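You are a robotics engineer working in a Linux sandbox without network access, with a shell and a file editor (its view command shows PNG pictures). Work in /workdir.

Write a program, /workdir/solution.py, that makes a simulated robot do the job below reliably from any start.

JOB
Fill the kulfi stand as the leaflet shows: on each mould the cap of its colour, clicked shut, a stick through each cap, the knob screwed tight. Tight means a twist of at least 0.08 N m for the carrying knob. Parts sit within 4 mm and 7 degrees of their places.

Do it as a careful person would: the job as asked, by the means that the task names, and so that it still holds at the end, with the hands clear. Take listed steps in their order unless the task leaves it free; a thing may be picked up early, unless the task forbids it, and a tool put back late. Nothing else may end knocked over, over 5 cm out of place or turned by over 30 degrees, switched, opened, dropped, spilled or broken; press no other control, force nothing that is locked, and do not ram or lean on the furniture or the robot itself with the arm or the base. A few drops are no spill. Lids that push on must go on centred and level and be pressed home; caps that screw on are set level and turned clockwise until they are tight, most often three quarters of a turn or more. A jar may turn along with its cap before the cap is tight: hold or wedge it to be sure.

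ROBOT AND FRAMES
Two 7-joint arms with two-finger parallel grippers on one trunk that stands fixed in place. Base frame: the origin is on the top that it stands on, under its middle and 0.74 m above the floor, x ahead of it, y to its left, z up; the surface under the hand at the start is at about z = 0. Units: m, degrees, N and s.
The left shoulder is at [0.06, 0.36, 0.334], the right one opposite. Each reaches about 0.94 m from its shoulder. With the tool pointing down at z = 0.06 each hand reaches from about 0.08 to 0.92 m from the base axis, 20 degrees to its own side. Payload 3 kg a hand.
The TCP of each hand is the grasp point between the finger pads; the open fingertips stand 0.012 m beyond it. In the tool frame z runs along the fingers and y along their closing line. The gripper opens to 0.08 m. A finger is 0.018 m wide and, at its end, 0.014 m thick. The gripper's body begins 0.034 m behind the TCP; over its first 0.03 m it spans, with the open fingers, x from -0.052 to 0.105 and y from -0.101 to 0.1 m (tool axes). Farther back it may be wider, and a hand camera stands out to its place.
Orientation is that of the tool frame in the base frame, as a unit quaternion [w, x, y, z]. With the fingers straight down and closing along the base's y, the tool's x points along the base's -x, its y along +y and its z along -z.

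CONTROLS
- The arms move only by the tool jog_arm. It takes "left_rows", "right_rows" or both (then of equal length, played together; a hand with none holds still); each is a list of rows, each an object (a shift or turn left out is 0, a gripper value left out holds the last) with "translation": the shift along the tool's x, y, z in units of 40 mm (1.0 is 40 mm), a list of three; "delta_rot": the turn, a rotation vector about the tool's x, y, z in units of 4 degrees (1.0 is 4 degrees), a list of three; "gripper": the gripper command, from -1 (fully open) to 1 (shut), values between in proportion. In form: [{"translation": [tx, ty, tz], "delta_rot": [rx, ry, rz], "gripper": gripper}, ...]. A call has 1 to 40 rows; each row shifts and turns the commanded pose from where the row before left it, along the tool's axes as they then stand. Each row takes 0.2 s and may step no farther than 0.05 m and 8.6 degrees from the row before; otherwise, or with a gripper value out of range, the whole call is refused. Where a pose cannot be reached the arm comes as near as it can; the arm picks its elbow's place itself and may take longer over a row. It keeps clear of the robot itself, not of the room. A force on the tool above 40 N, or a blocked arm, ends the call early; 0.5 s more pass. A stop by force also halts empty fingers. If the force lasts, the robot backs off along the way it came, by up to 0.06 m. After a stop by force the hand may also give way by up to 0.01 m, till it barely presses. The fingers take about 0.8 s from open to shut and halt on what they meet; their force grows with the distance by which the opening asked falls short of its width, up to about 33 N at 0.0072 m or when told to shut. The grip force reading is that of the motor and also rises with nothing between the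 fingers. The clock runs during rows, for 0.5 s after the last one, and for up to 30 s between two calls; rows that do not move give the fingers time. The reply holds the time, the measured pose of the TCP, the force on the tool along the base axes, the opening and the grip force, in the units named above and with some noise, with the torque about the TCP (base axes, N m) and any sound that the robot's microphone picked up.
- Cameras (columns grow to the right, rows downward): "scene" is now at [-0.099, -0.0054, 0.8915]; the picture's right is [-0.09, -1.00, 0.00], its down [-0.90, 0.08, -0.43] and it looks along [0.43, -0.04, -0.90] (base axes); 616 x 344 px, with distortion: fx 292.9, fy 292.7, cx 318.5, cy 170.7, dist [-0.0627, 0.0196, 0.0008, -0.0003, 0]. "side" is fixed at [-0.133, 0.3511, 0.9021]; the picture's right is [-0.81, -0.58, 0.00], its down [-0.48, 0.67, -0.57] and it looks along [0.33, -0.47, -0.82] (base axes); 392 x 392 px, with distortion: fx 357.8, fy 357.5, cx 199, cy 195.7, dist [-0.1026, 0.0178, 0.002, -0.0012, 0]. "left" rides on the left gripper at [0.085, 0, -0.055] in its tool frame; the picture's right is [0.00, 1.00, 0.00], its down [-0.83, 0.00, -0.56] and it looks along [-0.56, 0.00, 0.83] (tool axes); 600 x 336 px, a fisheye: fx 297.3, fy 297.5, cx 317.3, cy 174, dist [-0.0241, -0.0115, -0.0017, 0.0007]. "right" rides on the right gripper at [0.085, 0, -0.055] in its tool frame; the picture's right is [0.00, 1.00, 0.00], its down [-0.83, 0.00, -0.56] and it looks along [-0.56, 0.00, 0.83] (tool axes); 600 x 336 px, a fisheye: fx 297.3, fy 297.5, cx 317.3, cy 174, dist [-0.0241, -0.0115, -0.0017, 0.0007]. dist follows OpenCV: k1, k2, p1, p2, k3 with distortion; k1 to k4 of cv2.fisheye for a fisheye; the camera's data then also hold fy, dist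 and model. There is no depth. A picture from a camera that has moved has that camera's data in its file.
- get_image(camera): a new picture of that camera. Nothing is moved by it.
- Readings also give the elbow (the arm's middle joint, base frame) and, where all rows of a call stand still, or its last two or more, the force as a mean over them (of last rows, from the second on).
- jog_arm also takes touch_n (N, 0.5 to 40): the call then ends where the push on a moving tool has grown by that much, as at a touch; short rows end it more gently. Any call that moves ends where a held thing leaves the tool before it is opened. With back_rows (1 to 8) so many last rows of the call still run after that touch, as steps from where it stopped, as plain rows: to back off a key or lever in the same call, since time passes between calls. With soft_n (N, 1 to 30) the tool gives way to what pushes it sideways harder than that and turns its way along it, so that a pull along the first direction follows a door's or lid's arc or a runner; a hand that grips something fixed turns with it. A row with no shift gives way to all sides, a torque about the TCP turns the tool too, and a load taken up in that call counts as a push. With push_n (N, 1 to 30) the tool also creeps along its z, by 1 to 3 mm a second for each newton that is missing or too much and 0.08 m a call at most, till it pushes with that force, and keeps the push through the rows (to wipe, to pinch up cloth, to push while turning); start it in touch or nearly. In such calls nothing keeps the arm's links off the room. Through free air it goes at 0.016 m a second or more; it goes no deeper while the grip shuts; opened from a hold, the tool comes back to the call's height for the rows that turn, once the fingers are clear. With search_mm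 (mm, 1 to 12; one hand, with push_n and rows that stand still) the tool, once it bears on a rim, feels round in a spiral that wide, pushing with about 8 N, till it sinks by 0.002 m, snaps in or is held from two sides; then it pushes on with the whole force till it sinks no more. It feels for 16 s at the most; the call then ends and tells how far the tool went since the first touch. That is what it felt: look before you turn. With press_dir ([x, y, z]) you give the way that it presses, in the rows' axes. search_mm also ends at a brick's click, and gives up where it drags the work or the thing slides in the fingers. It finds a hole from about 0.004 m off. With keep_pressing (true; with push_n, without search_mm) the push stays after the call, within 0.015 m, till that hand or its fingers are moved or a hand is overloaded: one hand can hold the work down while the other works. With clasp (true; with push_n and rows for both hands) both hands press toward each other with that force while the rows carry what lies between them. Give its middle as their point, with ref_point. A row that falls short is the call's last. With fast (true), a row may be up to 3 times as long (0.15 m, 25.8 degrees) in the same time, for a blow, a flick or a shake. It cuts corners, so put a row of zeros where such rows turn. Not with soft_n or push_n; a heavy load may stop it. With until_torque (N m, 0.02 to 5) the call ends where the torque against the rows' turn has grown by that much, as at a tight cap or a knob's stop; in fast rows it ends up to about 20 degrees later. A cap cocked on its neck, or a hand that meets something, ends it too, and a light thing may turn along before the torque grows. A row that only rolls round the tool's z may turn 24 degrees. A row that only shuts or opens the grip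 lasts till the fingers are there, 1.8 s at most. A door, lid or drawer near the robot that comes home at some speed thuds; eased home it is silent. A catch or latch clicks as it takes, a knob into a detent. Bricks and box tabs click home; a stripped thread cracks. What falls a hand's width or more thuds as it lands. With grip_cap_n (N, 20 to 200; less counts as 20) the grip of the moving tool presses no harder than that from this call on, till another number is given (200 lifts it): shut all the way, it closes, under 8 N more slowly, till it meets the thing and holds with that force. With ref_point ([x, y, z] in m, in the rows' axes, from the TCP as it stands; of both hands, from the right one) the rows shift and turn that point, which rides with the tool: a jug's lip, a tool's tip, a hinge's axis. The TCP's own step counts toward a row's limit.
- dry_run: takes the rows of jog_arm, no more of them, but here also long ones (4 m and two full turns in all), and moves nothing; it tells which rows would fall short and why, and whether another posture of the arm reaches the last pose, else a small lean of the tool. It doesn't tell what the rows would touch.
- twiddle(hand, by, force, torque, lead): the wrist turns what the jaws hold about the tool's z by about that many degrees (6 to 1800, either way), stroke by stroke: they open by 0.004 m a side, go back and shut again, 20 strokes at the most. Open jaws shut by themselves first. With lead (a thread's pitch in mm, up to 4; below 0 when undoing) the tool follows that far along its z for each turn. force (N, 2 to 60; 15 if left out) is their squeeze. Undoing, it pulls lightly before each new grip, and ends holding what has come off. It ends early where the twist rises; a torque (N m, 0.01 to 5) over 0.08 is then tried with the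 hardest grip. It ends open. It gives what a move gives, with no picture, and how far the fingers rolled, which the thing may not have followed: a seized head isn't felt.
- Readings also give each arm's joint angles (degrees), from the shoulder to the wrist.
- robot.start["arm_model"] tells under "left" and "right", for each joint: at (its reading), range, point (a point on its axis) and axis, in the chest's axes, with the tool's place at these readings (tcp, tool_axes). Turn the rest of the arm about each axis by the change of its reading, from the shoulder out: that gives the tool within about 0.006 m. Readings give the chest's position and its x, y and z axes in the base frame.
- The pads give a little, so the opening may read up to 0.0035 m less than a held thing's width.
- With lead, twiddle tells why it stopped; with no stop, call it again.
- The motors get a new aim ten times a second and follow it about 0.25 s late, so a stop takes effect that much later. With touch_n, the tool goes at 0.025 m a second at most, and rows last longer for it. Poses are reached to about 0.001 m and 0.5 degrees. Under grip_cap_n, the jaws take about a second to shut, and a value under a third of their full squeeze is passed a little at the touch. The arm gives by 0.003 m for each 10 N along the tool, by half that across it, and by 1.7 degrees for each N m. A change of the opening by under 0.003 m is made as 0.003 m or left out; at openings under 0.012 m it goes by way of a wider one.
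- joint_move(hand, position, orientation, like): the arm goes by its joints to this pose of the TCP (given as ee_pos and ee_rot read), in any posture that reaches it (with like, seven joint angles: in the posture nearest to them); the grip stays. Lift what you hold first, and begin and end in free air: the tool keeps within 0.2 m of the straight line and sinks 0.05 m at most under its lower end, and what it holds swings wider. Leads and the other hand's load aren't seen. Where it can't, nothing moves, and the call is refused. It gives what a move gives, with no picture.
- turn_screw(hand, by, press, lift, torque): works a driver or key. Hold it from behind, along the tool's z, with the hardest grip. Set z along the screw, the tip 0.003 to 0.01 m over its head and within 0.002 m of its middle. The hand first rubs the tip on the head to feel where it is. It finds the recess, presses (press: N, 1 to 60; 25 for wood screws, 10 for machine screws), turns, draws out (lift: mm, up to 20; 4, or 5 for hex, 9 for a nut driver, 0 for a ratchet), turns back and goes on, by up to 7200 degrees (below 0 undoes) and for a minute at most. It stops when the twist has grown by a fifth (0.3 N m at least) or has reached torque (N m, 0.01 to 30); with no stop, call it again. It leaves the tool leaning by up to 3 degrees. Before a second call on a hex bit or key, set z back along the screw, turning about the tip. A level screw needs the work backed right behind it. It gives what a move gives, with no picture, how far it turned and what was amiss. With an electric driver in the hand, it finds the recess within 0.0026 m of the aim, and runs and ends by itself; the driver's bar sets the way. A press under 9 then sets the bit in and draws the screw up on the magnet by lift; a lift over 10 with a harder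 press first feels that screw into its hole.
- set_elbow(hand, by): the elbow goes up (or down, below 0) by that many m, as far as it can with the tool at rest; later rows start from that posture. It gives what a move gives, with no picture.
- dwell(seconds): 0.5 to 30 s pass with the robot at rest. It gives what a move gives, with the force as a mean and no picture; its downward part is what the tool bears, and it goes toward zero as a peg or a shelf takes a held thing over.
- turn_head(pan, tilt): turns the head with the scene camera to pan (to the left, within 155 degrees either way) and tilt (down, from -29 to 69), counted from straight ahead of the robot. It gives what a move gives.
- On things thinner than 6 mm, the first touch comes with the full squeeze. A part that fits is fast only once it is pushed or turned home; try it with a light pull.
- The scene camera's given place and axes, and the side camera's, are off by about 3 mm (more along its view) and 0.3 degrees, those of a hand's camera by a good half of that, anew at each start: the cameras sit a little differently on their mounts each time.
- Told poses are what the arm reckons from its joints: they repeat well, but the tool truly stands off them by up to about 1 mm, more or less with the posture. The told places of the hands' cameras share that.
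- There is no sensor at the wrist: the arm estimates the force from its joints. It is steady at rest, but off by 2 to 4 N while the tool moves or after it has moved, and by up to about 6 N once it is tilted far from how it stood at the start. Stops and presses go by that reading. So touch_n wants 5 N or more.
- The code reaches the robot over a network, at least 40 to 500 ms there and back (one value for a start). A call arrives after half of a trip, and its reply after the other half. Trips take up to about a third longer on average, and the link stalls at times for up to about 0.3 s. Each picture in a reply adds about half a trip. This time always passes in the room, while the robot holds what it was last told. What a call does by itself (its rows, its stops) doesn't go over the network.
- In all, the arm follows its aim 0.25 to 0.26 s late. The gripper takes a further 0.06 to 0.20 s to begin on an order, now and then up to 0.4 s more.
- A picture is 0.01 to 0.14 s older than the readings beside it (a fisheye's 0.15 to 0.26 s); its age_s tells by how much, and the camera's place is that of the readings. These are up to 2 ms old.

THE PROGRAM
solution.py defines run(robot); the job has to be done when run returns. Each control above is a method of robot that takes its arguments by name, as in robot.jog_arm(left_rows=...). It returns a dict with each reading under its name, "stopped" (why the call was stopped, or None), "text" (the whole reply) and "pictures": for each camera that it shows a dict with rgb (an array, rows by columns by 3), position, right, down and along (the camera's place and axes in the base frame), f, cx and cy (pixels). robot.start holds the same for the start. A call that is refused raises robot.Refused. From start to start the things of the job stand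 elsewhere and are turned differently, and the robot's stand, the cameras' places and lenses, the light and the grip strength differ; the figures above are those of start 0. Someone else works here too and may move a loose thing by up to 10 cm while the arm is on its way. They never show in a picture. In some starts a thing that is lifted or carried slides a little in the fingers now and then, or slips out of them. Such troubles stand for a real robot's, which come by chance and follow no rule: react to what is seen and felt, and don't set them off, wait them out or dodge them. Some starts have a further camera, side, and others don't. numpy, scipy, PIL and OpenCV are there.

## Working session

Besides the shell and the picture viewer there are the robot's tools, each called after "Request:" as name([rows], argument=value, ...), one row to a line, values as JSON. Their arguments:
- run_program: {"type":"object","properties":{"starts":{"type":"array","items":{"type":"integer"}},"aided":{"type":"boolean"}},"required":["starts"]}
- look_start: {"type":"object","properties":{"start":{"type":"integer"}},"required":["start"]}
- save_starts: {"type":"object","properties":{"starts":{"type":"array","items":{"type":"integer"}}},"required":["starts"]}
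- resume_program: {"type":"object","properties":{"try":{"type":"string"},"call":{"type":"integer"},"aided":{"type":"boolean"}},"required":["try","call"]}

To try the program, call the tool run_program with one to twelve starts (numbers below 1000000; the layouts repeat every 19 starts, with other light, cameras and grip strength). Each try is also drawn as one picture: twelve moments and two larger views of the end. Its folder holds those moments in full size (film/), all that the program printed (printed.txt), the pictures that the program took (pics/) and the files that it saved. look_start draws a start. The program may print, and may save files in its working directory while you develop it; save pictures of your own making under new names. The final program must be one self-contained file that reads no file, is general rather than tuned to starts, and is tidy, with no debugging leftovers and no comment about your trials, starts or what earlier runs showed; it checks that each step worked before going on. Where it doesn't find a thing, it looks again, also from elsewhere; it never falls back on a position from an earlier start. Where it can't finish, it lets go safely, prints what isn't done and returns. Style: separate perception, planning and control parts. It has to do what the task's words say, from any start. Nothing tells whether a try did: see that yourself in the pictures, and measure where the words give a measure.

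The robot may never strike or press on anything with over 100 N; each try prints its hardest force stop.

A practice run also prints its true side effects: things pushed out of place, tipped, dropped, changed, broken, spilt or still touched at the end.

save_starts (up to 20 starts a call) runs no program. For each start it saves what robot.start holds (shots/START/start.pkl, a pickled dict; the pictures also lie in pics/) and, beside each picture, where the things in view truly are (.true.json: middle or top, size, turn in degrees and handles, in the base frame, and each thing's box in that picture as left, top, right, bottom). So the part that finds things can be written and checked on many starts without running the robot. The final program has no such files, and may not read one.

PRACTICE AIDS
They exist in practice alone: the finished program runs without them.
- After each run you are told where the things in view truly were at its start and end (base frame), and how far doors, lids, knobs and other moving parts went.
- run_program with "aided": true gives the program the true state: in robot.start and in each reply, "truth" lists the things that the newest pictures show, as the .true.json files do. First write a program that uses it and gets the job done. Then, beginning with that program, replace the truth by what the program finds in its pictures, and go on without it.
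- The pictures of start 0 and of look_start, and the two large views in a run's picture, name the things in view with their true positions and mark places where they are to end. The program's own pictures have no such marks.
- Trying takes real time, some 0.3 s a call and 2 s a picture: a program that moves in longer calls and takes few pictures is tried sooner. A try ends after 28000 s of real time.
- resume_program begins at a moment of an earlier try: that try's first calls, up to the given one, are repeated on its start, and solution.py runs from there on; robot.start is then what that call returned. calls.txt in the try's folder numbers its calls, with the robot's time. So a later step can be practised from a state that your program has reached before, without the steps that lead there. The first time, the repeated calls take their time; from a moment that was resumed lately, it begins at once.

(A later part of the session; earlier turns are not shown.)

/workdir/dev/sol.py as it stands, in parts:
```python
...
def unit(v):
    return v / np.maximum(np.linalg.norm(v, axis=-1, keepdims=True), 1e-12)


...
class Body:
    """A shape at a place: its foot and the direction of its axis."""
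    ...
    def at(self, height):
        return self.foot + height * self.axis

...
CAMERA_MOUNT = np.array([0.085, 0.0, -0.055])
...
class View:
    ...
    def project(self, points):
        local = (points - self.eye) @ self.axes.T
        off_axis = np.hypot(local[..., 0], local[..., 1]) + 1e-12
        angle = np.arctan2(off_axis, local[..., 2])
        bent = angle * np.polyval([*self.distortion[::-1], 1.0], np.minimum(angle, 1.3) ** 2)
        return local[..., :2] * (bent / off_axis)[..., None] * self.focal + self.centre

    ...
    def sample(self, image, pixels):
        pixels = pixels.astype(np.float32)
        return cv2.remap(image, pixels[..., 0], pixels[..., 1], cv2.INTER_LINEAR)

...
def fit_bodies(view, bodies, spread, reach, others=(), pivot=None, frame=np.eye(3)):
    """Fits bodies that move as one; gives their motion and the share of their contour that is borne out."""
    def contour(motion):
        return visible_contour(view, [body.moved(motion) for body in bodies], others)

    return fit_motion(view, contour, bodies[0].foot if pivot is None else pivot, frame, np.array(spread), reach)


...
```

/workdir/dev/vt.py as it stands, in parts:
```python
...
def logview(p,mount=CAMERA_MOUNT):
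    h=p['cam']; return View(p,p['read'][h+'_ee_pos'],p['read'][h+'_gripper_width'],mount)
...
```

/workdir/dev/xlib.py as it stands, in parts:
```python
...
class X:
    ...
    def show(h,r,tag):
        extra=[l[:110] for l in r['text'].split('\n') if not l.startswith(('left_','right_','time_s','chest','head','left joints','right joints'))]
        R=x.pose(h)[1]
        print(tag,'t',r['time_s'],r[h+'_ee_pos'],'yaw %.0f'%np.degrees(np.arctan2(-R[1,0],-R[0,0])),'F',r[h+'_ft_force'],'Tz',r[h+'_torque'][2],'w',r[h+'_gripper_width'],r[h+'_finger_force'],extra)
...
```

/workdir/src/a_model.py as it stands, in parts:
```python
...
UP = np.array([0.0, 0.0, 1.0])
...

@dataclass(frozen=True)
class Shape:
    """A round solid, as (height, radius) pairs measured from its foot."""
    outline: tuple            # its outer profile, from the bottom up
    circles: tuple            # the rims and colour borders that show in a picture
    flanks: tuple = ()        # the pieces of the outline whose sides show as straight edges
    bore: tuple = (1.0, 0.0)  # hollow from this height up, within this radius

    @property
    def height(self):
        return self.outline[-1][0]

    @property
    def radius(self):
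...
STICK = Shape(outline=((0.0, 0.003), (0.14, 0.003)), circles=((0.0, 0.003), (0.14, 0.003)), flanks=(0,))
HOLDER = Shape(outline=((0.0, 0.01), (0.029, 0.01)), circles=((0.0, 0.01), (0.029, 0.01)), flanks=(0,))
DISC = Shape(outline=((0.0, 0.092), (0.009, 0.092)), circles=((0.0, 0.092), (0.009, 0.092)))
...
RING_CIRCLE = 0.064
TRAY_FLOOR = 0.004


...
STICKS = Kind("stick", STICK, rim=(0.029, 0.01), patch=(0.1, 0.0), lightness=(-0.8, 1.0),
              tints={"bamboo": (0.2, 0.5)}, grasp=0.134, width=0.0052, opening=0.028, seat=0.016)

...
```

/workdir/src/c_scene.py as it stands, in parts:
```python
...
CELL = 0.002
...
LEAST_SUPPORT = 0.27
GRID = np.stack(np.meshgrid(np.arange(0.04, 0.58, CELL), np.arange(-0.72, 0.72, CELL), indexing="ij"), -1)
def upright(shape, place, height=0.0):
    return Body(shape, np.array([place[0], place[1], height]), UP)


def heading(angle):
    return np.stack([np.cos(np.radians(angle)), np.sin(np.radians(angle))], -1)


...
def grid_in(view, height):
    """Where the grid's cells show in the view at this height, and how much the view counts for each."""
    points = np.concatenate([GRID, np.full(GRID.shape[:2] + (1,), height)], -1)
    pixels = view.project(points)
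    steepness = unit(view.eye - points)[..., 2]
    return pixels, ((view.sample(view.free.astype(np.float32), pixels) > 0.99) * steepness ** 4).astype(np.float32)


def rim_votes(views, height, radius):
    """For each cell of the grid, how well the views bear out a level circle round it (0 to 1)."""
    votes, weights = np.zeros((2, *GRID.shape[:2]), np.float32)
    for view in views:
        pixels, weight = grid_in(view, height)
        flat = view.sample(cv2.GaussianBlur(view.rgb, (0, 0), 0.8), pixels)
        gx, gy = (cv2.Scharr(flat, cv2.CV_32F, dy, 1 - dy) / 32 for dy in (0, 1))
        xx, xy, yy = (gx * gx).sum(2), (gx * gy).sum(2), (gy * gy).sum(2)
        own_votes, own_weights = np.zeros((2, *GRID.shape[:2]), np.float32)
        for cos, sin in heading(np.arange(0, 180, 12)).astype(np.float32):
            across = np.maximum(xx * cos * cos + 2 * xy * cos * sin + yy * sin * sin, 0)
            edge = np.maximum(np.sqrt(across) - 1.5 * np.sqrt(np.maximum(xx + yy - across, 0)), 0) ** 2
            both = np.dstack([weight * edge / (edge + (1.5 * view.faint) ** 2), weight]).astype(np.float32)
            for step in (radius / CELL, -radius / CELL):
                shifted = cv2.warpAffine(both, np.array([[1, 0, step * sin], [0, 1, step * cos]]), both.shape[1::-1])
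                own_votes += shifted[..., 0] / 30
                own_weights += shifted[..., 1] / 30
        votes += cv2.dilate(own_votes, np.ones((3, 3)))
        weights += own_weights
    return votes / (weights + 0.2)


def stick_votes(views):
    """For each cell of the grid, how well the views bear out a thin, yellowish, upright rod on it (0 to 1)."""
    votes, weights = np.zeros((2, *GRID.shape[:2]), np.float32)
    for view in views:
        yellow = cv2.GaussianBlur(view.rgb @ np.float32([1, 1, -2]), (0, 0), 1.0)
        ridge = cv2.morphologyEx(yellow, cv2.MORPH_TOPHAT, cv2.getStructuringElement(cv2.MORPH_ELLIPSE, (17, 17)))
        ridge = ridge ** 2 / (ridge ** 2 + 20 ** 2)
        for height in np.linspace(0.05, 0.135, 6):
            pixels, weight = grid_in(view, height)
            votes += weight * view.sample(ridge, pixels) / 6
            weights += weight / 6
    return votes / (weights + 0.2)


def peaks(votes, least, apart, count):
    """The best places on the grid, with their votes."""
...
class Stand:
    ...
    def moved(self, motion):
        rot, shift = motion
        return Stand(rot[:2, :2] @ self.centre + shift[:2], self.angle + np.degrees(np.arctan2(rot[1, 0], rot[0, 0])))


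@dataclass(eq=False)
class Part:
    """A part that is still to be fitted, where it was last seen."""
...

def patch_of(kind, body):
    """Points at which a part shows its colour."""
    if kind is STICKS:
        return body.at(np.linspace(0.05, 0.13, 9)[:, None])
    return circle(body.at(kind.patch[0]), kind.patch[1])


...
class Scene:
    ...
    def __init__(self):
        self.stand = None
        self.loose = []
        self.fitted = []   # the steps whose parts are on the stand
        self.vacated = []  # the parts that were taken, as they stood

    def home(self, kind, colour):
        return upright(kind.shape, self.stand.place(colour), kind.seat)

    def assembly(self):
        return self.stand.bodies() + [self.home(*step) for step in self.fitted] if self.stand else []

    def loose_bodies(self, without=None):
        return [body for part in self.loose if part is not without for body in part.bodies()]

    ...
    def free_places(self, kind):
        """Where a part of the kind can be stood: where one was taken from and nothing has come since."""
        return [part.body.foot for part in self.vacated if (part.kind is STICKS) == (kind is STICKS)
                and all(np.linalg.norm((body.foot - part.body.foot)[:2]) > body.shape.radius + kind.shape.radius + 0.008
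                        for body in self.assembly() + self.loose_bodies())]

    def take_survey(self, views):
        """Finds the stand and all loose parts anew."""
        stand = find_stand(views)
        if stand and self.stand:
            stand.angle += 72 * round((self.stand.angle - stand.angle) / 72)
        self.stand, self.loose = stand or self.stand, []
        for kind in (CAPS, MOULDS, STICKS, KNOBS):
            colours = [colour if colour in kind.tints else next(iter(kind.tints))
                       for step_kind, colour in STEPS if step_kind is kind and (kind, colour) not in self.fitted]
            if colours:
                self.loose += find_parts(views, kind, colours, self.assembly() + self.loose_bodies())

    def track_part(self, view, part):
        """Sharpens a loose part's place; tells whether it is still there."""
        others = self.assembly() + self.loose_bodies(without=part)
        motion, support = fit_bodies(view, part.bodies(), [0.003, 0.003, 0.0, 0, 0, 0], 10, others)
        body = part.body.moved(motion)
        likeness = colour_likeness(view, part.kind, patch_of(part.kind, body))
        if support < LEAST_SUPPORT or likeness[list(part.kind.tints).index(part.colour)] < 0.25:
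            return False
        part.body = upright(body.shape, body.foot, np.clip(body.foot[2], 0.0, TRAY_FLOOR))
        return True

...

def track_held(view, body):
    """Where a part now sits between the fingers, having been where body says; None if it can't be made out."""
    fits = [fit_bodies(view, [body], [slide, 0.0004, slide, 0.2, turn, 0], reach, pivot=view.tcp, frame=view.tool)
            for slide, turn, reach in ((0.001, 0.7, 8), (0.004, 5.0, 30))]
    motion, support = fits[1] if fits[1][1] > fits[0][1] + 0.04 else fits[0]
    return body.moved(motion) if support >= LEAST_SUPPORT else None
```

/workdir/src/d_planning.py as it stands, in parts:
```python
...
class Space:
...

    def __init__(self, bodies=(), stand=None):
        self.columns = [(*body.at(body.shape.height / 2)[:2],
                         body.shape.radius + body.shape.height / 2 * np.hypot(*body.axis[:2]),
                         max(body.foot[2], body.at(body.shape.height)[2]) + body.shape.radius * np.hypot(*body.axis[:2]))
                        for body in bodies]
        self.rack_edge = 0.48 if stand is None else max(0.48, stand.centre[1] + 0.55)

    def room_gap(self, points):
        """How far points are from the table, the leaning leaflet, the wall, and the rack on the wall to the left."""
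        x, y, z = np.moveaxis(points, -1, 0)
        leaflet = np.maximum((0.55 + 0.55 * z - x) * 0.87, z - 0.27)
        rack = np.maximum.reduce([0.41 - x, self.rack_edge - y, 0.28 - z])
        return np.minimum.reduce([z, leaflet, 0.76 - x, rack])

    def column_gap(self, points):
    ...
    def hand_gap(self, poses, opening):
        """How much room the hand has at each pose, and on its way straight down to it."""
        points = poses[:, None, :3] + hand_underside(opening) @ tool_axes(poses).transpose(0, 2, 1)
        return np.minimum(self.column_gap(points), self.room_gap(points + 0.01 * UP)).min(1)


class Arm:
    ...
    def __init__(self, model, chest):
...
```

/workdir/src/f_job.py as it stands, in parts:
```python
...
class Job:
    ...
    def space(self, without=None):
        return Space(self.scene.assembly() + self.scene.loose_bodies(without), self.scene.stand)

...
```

View /workdir/dev/a.png

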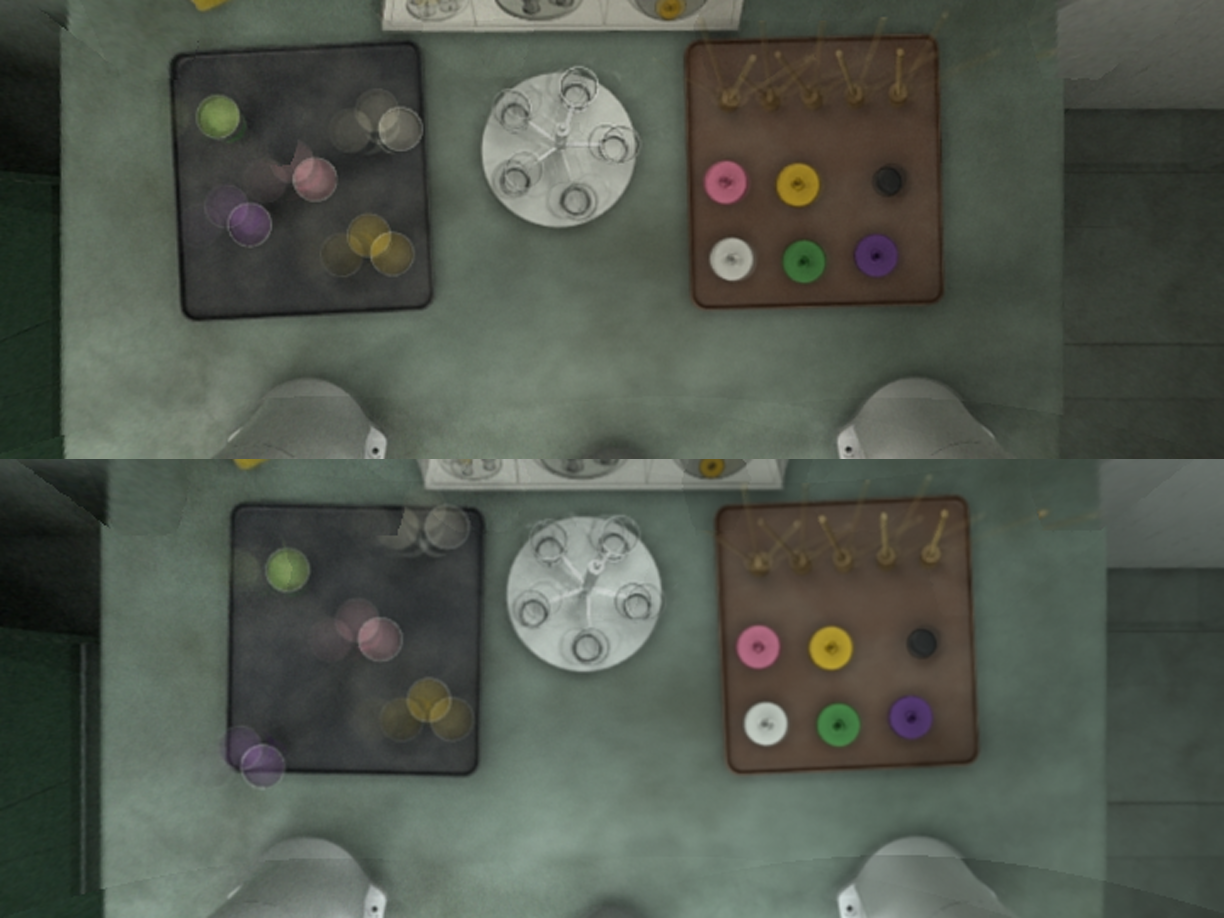

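```bash
cd /workdir; python3 - <<'EOF'
def rep(a,b):
    global s
    assert s.count(a)==1,(s.count(a),a); s=s.replace(a,b)
p='src/a_model.py'; s=open(p).read()
rep("TRAY_FLOOR = 0.004\n","TRAY_SIZE = np.array([0.315, 0.296])\nTRAY_FLOOR, TRAY_RIM = 0.004, 0.012\n")
rep("grasp=0.134, width=0.0052","grasp=0.131, width=0.0055")
open(p,'w').write(s)

p='src/c_scene.py'; s=open(p).read()
a=s.index('def rim_votes('); b=s.index('def stick_votes(')
s=s[:a]+'''def edges_on_grid(view, height, directions):
    """For each direction, how clearly the view shows a level edge across it in each cell; and the cells' weights."""
    pixels, weight = grid_in(view, height)
    flat = view.sample(cv2.GaussianBlur(view.rgb, (0, 0), 0.8), pixels)
    gx, gy = (cv2.Scharr(flat, cv2.CV_32F, dy, 1 - dy) / 32 for dy in (0, 1))
    xx, xy, yy = (gx * gx).sum(2), (gx * gy).sum(2), (gy * gy).sum(2)
    edges = []
    for cos, sin in directions.astype(np.float32):
        across = np.maximum(xx * cos * cos + 2 * xy * cos * sin + yy * sin * sin, 0)
        edge = np.maximum(np.sqrt(across) - 1.5 * np.sqrt(np.maximum(xx + yy - across, 0)), 0) ** 2
        edges.append(np.float32(edge / (edge + (1.5 * view.faint) ** 2)))
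    return np.array(edges), weight


def rim_votes(views, height, radius):
    """For each cell of the grid, how well the views bear out a level circle round it (0 to 1)."""
    votes, weights = np.zeros((2, *GRID.shape[:2]), np.float32)
    directions = heading(np.arange(0, 180, 12))
    for view in views:
        edges, weight = edges_on_grid(view, height, directions)
        own = np.zeros((*GRID.shape[:2], 2), np.float32)
        for edge, (cos, sin) in zip(edges, directions):
            for step in (radius / CELL, -radius / CELL):
                shift = np.array([[1, 0, step * sin], [0, 1, step * cos]])
                own += cv2.warpAffine(np.dstack([weight * edge, weight]), shift, edge.shape[::-1]) / 30
        votes += cv2.dilate(own[..., 0], np.ones((3, 3)))
        weights += own[..., 1]
    return votes / (weights + 0.2)


'''+s[b:]
rep('''@dataclass(eq=False)
class Part:''','''@dataclass
class Tray:
    centre: np.ndarray
    angle: float

    def beyond_rim(self, points):
        """How far outside the rim the points are, seen from above; below zero inside it."""
        local = (points[..., :2] - self.centre) @ heading(self.angle + np.array([0, 90])).T
        return (np.abs(local) - TRAY_SIZE / 2).max(-1)


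@dataclass(eq=False)
class Part:''')
rep('''def patch_of(''','''def find_trays(views):
    """The two trays, or those of them that the views show."""
    seen = [edges_on_grid(view, TRAY_RIM, np.eye(2)) for view in views]
    edges = sum(edge * weight for edge, weight in seen) / (sum(weight for _, weight in seen) + 0.1)
    edges, angles = [cv2.blur(edge, (3, 3)) for edge in edges], np.arange(-24.0, 24.1, 1.5)
    middle, votes = int(TRAY_SIZE.max() / CELL * 0.75), []
    for angle in angles:
        axes, vote = heading(angle + np.array([0, 90])), 0
        for i, edge in enumerate(edges):
            sides = (np.array([-0.5, 0.5])[:, None, None] * TRAY_SIZE[i] * axes[i]
                     + np.linspace(-0.45, 0.45, 100)[:, None] * TRAY_SIZE[1 - i] * axes[1 - i])
            kernel = np.zeros((2 * middle + 1, 2 * middle + 1), np.float32)
            np.add.at(kernel, tuple(np.round(sides.reshape(-1, 2) / CELL).astype(int).T + middle), 1 / 400)
            vote = vote + cv2.filter2D(edge, -1, kernel, borderType=cv2.BORDER_CONSTANT)
        votes.append(vote)
    best = np.argmax(votes, 0)
    return [Tray(place, angles[best[tuple(np.round((place - GRID[0, 0]) / CELL).astype(int))]])
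            for place, _ in peaks(np.max(votes, 0), 0.3, TRAY_SIZE.min(), 2)]


def patch_of(''')
rep('''        self.stand = None
        self.loose = []''','''        self.stand = None
        self.trays = []
        self.loose = []''')
rep('''    def home(self, kind, colour):''','''    def standing(self, shape, place):
        """A body of the shape that stands at the place, on a tray or on the table."""
        return upright(shape, place, TRAY_FLOOR * any(tray.beyond_rim(place) < 0 for tray in self.trays))

    def home(self, kind, colour):''')
rep('''        self.stand, self.loose = stand or self.stand, []
''','''        self.stand, self.trays, self.loose = stand or self.stand, max(find_trays(views), self.trays, key=len), []
''')
rep('''self.assembly() + self.loose_bodies())

    def track_part''','''self.assembly() + self.loose_bodies())
        for part in self.loose:
            part.body = self.standing(part.kind.shape, part.body.foot)

    def track_part''')
rep("        part.body = upright(body.shape, body.foot, np.clip(body.foot[2], 0.0, TRAY_FLOOR))\n","        part.body = body\n")
a=s.index('def track_held(')
s=s[:a]+'''def stick_tip(view, body):
    """A ray to the lower end of a held stick, where its colour ends; None if it shows no end near the expected one."""
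    front = unit(np.cross(view.tool[:, 1], body.axis))
    front *= np.sign(front @ (view.eye - body.foot))
    line = body.at(np.arange(0.09, -0.09, -0.0005)[:, None]) + STICK.radius * front
    colours = np.log(view.sample(view.rgb, view.project(line)[None])[0] + 8)
    change = colours - np.median(colours[:90], 0)
    shade = change.mean(1)
    unlike = np.hypot(np.linalg.norm(change - shade[:, None], axis=1) / 0.13, shade / 0.33)
    end = np.cumsum(1 - np.minimum(unlike, 2)).argmax()
    return unit(line[end] - view.eye) if 90 < end < len(line) - 20 else None


def track_held_stick(view, body):
    """As track_held, for a stick: its sides give its lean across the picture, and its two ends the rest."""
    tcp, tool = view.tcp, view.tool
    motion, support = fit_bodies(view, [replace(body, shape=STICK_SIDES)], [0, 0.0004, 0, 0.5, 0, 0], 8, [], tcp, tool)
    body = body.moved(motion)
    top = Body(STICK_TOP, body.at(STICK.height), body.axis)
    motion, top_support = fit_bodies(view, [top], [0, 0.0002, 0.003, 0, 0, 0], 16, frame=tool)
    if top_support > 0.4:
        body = body.moved(motion)
    ray = stick_tip(view, body)
    if support < LEAST_SUPPORT or ray is None:
        return None
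    pivot = body.at((tcp - body.foot) @ body.axis)
    length = np.linalg.norm(pivot - body.foot)
    eye = view.eye - STICK.radius * tool[:, 0]
    nearest = eye + ray * ((pivot - eye) @ ray)
    foot = nearest + ray * np.sqrt(max(length ** 2 - ((nearest - pivot) ** 2).sum(), 0))
    return Body(STICK, foot, unit(pivot - foot))


'''+s[a:]
rep('''    fits = [fit_bodies(view, [body], [slide''','''    if body.shape is STICK:
        return track_held_stick(view, body)
    fits = [fit_bodies(view, [body], [slide''')
open(p,'w').write(s)
p='src/a_model.py'; s=open(p).read()
rep("HOLDER = Shape(","STICK_SIDES = replace(STICK, circles=())\nSTICK_TOP = Shape(outline=((-0.001, 0.003), (0.0, 0.003)), circles=((0.0, 0.003),))\nHOLDER = Shape(")
open(p,'w').write(s)

p='src/d_planning.py'; s=open(p).read()
rep("def __init__(self, bodies=(), stand=None):","def __init__(self, bodies=(), stand=None, trays=()):\n        self.trays = trays")
rep('''        return np.minimum(self.column_gap(points), self.room_gap(points + 0.01 * UP)).min(1)''',
'''        rims = [np.maximum(np.abs(tray.beyond_rim(points)) - 0.004, points[..., 2] - TRAY_RIM) for tray in self.trays]
        return np.minimum.reduce([self.column_gap(points), self.room_gap(points + 0.01 * UP), *rims]).min(1)''')
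open(p,'w').write(s)
p='src/f_job.py'; s=open(p).read()
rep("self.scene.loose_bodies(without), self.scene.stand)","self.scene.loose_bodies(without), self.scene.stand, self.scene.trays)")
open(p,'w').write(s)
EOF
cat > dev/t21.py <<'EOF'
from vt import *
for run in sorted(glob.glob('runs/*/log.pkl')):
    L=pickle.load(open(run,'rb')); V=[logview(p,p.get('mount',CAMERA_MOUNT)) for p in L[:8] if 'survey' in p.get('tag','')]
    if len(V)<6: continue
    _p=sol.peaks; got=[]
    sol.peaks=lambda v,l,a,c:(got.extend(_p(v,0,a,3)),_p(v,l,a,c))[1]
    t=time.time(); T=find_trays(V); sol.peaks=_p; print(run[5:-8],[(t.centre.round(3).tolist(),float(t.angle)) for t in T],[round(x[1],2) for x in got],'%.1fs'%(time.time()-t))
EOF
python3 dev/t21.py
cat > dev/t22.py <<'EOF'
from vt import *
for run in sys.argv[1:]:
    L=pickle.load(open(f'runs/{run}/log.pkl','rb')); first=None
    for i,p in enumerate(L):
        h=p.get('scene',{}).get('held')
        if not h or h[0]!='stick': first=None; continue
        if first is None: first=h
        v=logview(p,p['mount']); b=Body(STICK,first[2],first[3]).moved((v.tool,v.tcp))
        _f=sol.fit_bodies; S=[]
        def f(*a,**k): r=_f(*a,**k); S.append(round(r[1],2)); return r
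        sol.fit_bodies=f; r=track_held(v,b); sol.fit_bodies=_f
        tr=[t for t in p['read'].get('truth',[]) if 'stick' in t['name'] and t['centre'][2]>0.12]
        if r is None: print(i,'None',S); continue
        print(i,p['tag'][:6],'z%.3f'%b.foot[2],[float(x) for x in S],'foot in tool',((r.foot-v.tcp)@v.tool*1000).round(1),'centre err',[(((r.at(0.07)-t['centre'])@v.tool*1000).round(1),t['tilt']) for t in tr],'tilt %.1f'%np.degrees(np.arccos(r.axis[2])))
EOF
python3 dev/t22.py 020_start4 020_start13
```

```text
013_start1 [([0.382, 0.302], 0.0), ([0.356, -0.296], -4.5)] [0.72, 0.69, 0.48] 0.8s
014_start1 [([0.382, 0.302], 0.0), ([0.356, -0.296], -4.5)] [0.72, 0.69, 0.48] 0.7s
015_start3 [([0.362, 0.228], 3.0), ([0.374, -0.36], 1.5)] [0.74, 0.64, 0.32] 0.8s
015_start5 [([0.35, -0.294], 0.0), ([0.376, 0.3], 3.0)] [0.73, 0.69, 0.53] 0.8s
015_start9 [([0.37, 0.286], 3.0), ([0.338, -0.292], 6.0)] [0.67, 0.65, 0.21] 0.8s
020_start13 [([0.366, 0.364], 3.0), ([0.376, -0.238], 1.5)] [0.67, 0.63, 0.43] 0.8s
020_start4 [([0.372, -0.276], 3.0), ([0.366, 0.3], 0.0)] [0.66, 0.63, 0.21] 0.7s
67 yellow z0.185 [0.59, 0.0] foot in tool [ -2.5  -0.1 133.8] centre err [(array([ 0.1, -0.5, -0.2]), 0)] tilt 0.8
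68 yellow z0.126 [0.69, 0.0] foot in tool [ -3.   -0.2 133.8] centre err [(array([ 0. , -0.5,  0.2]), 1)] tilt 0.1
72 green- z0.185 [0.67, 0.0] foot in tool [ -2.2  -0.8 134.4] centre err [(array([ 0. , -0. ,  0.3]), 0)] tilt 1.0
73 green- z0.127 [0.55, 0.0] foot in tool [ -1.7  -0.3 134.4] centre err [(array([0.7, 0.2, 0.7]), 1)] tilt 0.2
77 pink-s z0.184 [0.61, 0.0] foot in tool [ -1.6  -0.6 134.1] centre err [(array([-0.5, -0.2, -0.5]), 0)] tilt 0.9
78 pink-s z0.127 [0.59, 0.0] foot in tool [ -1.4  -0.6 134.1] centre err [(array([ 0.2, -0.9, -0.3]), 0)] tilt 0.5
79 pink-s z0.123 [0.57, 0.0] foot in tool [ -1.4  -0.5 134.1] centre err [(array([ 0.2, -1. , -0. ]), 1)] tilt 0.7
80 pink-s z0.122 [0.55, 0.0] foot in tool [ -2.1  -0.6 134.1] centre err [(array([-0.7, -0.7, -0.6]), 0)] tilt 1.2
81 pink-s z0.122 [0.55, 0.0] foot in tool [-10.   -0.4 133.7] centre err [(array([-0.5,  0. , -0.4]), 4)] tilt 4.8
82 pink-s z0.123 [0.48, 0.0] foot in tool [ -9.7   0.3 133.7] centre err [(array([ 0.4, -0.3, -0.4]), 6)] tilt 6.6
83 pink-s z0.123 [0.57, 0.0] foot in tool [ -9.7  -0.3 133.7] centre err [(array([ 0.1, -0.1, -0.2]), 5)] tilt 6.1
84 None [np.float64(0.41), 0.0]
85 None [np.float64(0.43), 0.0]
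89 white- z0.184 [0.6, 0.0] foot in tool [ -1.8  -0.5 134.1] centre err [(array([ 0.5, -0.7,  0. ]), 0)] tilt 0.8
90 white- z0.128 [0.67, 0.0] foot in tool [ -1.7  -0.4 134.1] centre err [(array([-0.1, -0.2,  0.2]), 1)] tilt 0.4
94 purple z0.184 [0.62, 0.0] foot in tool [ -1.6  -0.2 134.3] centre err [(array([-0.4,  0.5, -0.5]), 0)] tilt 1.0
95 purple z0.127 [0.71, 0.0] foot in tool [ -2.   -0.3 134.3] centre err [(array([-0.7,  0.1, -0.1]), 0)] tilt 1.2
96 purple z0.128 [0.74, 0.0] foot in tool [ -1.8  -0.3 134.3] centre err [(array([ 0.2, -0.1, -0.2]), 0)] tilt 0.7
97 purple z0.128 [0.74, 0.0] foot in tool [ -1.8  -0.3 134.3] centre err [(array([ 0.2, -0.1, -0.2]), 0)] tilt 0.7
98 purple z0.128 [0.73, 0.0] foot in tool [ -1.8  -0.3 134.3] centre err [(array([ 0.2, -0.1, -0.2]), 0)] tilt 0.7
89 yellow z0.185 [0.67, 0.0] foot in tool [ -2.3  -0.7 134.6] centre err [(array([ 1. , -0.4, -0.4]), 0)] tilt 1.1
90 yellow z0.128 [0.75, 0.0] foot in tool [ -2.8  -0.7 134.6] centre err [(array([ 0.7, -0.6,  0. ]), 1)] tilt 0.6
91 yellow z0.128 [0.73, 0.0] foot in tool [ -1.6  -0.6 134.6] centre err [(array([ 0.9, -0.8,  0. ]), 1)] tilt 0.5
95 green- z0.185 [0.55, 0.0] foot in tool [ -2.8  -0.6 134.3] centre err [(array([-0.1, -0.3, -0. ]), 0)] tilt 0.9
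96 green- z0.127 [0.53, 0.0] foot in tool [ -2.6  -0.7 134.3] centre err [(array([-0.8, -0.2,  0.3]), 2)] tilt 3.0
97 green- z0.126 [0.55, 0.0] foot in tool [ -2.6  -0.6 134.3] centre err [(array([-0.3, -0. , -0.1]), 3)] tilt 3.8
98 green- z0.126 [0.45, 0.0] foot in tool [-11.2   0.5 133.9] centre err [(array([0.1, 0.1, 0.3]), 7)] tilt 7.7
99 green- z0.126 [0.56, 0.0] foot in tool [-11.    0.1 133.9] centre err [(array([-0.1,  0.1, -0.1]), 2)] tilt 1.7
100 green- z0.125 [0.53, 0.0] foot in tool [-11.   -0.1 133.9] centre err [(array([-0.1, -0. ,  0.3]), 1)] tilt 0.7
104 pink-s z0.187 [0.7, 0.0] foot in tool [ -0.9   0.1 133.4] centre err [(array([ 0.5, -0.4, -0.1]), 0)] tilt 0.7
105 pink-s z0.128 [0.62, 0.0] foot in tool [ -1.4   0.  133.4] centre err [(array([-0.3,  0.4, -0.2]), 0)] tilt 0.9
109 white- z0.186 [0.61, 0.0] foot in tool [ -1.7   0.1 134. ] centre err [(array([-0.8,  0.3, -0.1]), 0)] tilt 0.6
110 white- z0.129 [0.58, 0.0] foot in tool [ -1.2  -0.1 134. ] centre err [(array([0.3, 0.4, 0.2]), 1)] tilt 0.4
114 purple z0.185 [0.51, 0.0] foot in tool [ -1.7   0.  134. ] centre err [(array([-0.2,  0.2, -0. ]), 0)] tilt 0.9
115 purple z0.127 [0.68, 0.0] foot in tool [ -7.   -0.1 133.8] centre err [(array([-2.8, -0.1, -0.4]), 1)] tilt 2.8
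116 purple z0.127 [0.59, 0.0] foot in tool [ -2.2  -0.  134. ] centre err [(array([ 0.1, -0.7, -0.4]), 1)] tilt 0.4
```

```bash
cd /workdir; ls; ls dev src; wc -l src/*.py; cat dev/build.sh; cat src/a_model.py
```

```text
dev
pics
runs
shots
solution.py
src
start0
dev:
a.png
b.png
build.sh
c1.py
c2.py
cam.py
col.pkl
dims.py
dims2.py
dims3.py
e1.py
e2.py
e3.py
e4.py
e5.py
e6.py
e7.py
e8.py
fing.py
fing2.py
harness.py
kin.py
logsheet.py
mont.py
mont0.png
mont12.png
mont18.png
mont2.py
mont6.png
mont_left0.png
mont_left12.png
mont_right0.png
mont_right12.png
par0.pkl
sheet.py
sol.py
t1.py
t10.py
t11.py
t12.py
t13.py
t14.py
t15.py
t16.py
t17.py
t18.py
t19.py
t2.py
t20.py
t21.py
t22.py
t3.py
t4.py
t5.py
t6.py
t7.py
t8.py
t9.py
tab.py
tab2.py
tr.sh
vt.py
xlib.py

src:
a_model.py
b_vision.py
c_scene.py
d_planning.py
e_control.py
f_job.py
   95 src/a_model.py
  245 src/b_vision.py
  314 src/c_scene.py
  430 src/d_planning.py
  139 src/e_control.py
  325 src/f_job.py
 1548 total
#!/bin/bash
# usage: build.sh [extra dev files]   (no args: clean final build)
cd /workdir; cat src/[a-z]_*.py "$@" > solution.py; python3 -c "import ast;ast.parse(open('solution.py').read())"
"""Fills the kulfi stand as its leaflet shows: moulds, caps, knob, sticks.

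The parts of this file: the model of the things, perception, planning, control, and the job.
Lengths are in metres and angles in degrees; places are in the base frame unless told otherwise.
"""
from contextlib import suppress
from dataclasses import dataclass, replace

import cv2
import numpy as np
from scipy.optimize import linear_sum_assignment
from scipy.spatial.transform import Rotation

# ======================================================================================
# Model: the things of the job and the hand
# ======================================================================================

HANDS = ("left", "right")
UP = np.array([0.0, 0.0, 1.0])

# The leaflet's view from above, counter-clockwise from the ring at the front.
COLOURS = ("yellow", "green", "pink", "white", "purple")


@dataclass(frozen=True)
class Shape:
    """A round solid, as (height, radius) pairs measured from its foot."""
    outline: tuple            # its outer profile, from the bottom up
    circles: tuple            # the rims and colour borders that show in a picture
    flanks: tuple = ()        # the pieces of the outline whose sides show as straight edges
    bore: tuple = (1.0, 0.0)  # hollow from this height up, within this radius

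    @property
    def height(self):
        return self.outline[-1][0]

    @property
    def radius(self):
        return max(r for _, r in self.outline)


MOULD = Shape(outline=((0.0, 0.0125), (0.051, 0.0188), (0.071, 0.021), (0.088, 0.021)),
              circles=((0.088, 0.021), (0.071, 0.021), (0.051, 0.0188), (0.0, 0.0125)),
              flanks=(0, 1, 2), bore=(0.075, 0.0203))
CAP = Shape(outline=((0.0, 0.025), (0.013, 0.025), (0.0131, 0.008), (0.023, 0.008)),
            circles=((0.0, 0.025), (0.013, 0.025), (0.023, 0.008), (0.0131, 0.008), (0.021, 0.0035)),
            flanks=(0, 2), bore=(0.0, 0.0))
KNOB = Shape(outline=((0.0, 0.0075), (0.0179, 0.0075), (0.018, 0.016), (0.030, 0.016)),
             circles=((0.0, 0.0075), (0.018, 0.016), (0.030, 0.016)), flanks=(0, 2))
STICK = Shape(outline=((0.0, 0.003), (0.14, 0.003)), circles=((0.0, 0.003), (0.14, 0.003)), flanks=(0,))
STICK_SIDES = replace(STICK, circles=())
STICK_TOP = Shape(outline=((-0.001, 0.003), (0.0, 0.003)), circles=((0.0, 0.003),))
HOLDER = Shape(outline=((0.0, 0.01), (0.029, 0.01)), circles=((0.0, 0.01), (0.029, 0.01)), flanks=(0,))
DISC = Shape(outline=((0.0, 0.092), (0.009, 0.092)), circles=((0.0, 0.092), (0.009, 0.092)))
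RING = Shape(outline=((0.046, 0.0214), (0.054, 0.0214)),
             circles=((0.046, 0.0214), (0.054, 0.0214), (0.046, 0.0178)), bore=(0.0, 0.0178))
CUP = Shape(outline=((0.009, 0.016), (0.017, 0.016)), circles=((0.017, 0.016), (0.017, 0.0137)), bore=(0.0, 0.0137))
POST = Shape(outline=((0.009, 0.006), (0.135, 0.006), (0.1351, 0.003), (0.147, 0.003)),
             circles=((0.135, 0.006), (0.147, 0.003)), flanks=(0, 2))
RING_CIRCLE = 0.064
TRAY_SIZE = np.array([0.315, 0.296])
TRAY_FLOOR, TRAY_RIM = 0.004, 0.012


@dataclass(frozen=True, eq=False)
class Kind:
    """What the parts of one kind share. Heights are measured from the part's foot."""
    name: str
    shape: Shape
    rim: tuple        # (height, radius) of the circle by which it is found from above
    patch: tuple      # (height, radius) of a circle on which it shows its colour
    tints: dict       # by colour: log(red / green) and log(yellow / blue), against the fingers' grey
    lightness: tuple  # the least and the most, as the log of its ratio to the fingers' grey
    grasp: float      # where the TCP is when it is held
    width: float      # what the jaws read when they hold it
    opening: float    # how far the jaws open round it
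    seat: float       # how high its foot stands above the table when it is home


MOULDS = Kind("mould", MOULD, rim=(0.088, 0.021), patch=(0.088, 0.008), lightness=(-0.4, 1.0),
              tints={"yellow": (0.18, 0.88), "green": (-0.11, 0.40), "pink": (0.30, 0.10),
                     "white": (0.07, 0.15), "purple": (0.28, -0.20)},
              grasp=0.079, width=0.0422, opening=0.064, seat=0.012)
CAPS = Kind("cap", CAP, rim=(0.013, 0.025), patch=(0.013, 0.017), lightness=(-0.6, 1.0),
            tints={"yellow": (0.23, 1.25), "green": (-0.52, 0.32), "pink": (0.59, 0.08),
                   "white": (0.03, 0.05), "purple": (0.43, -0.42)},
            grasp=0.0145, width=0.0496, opening=0.068, seat=0.090)
KNOBS = Kind("knob", KNOB, rim=(0.028, 0.016), patch=(0.030, 0.008), lightness=(-3.0, -0.6),
             tints={"black": (0.0, 0.0)}, grasp=0.0245, width=0.0322, opening=0.054, seat=0.135)
STICKS = Kind("stick", STICK, rim=(0.029, 0.01), patch=(0.1, 0.0), lightness=(-0.8, 1.0),
              tints={"bamboo": (0.2, 0.5)}, grasp=0.131, width=0.0055, opening=0.028, seat=0.016)

# The job's steps in the leaflet's order: a kind of part, and the colour of its place.
STEPS = ([(MOULDS, colour) for colour in COLOURS] + [(CAPS, colour) for colour in COLOURS] + [(KNOBS, "black")]
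         + [(STICKS, colour) for colour in COLOURS])
```

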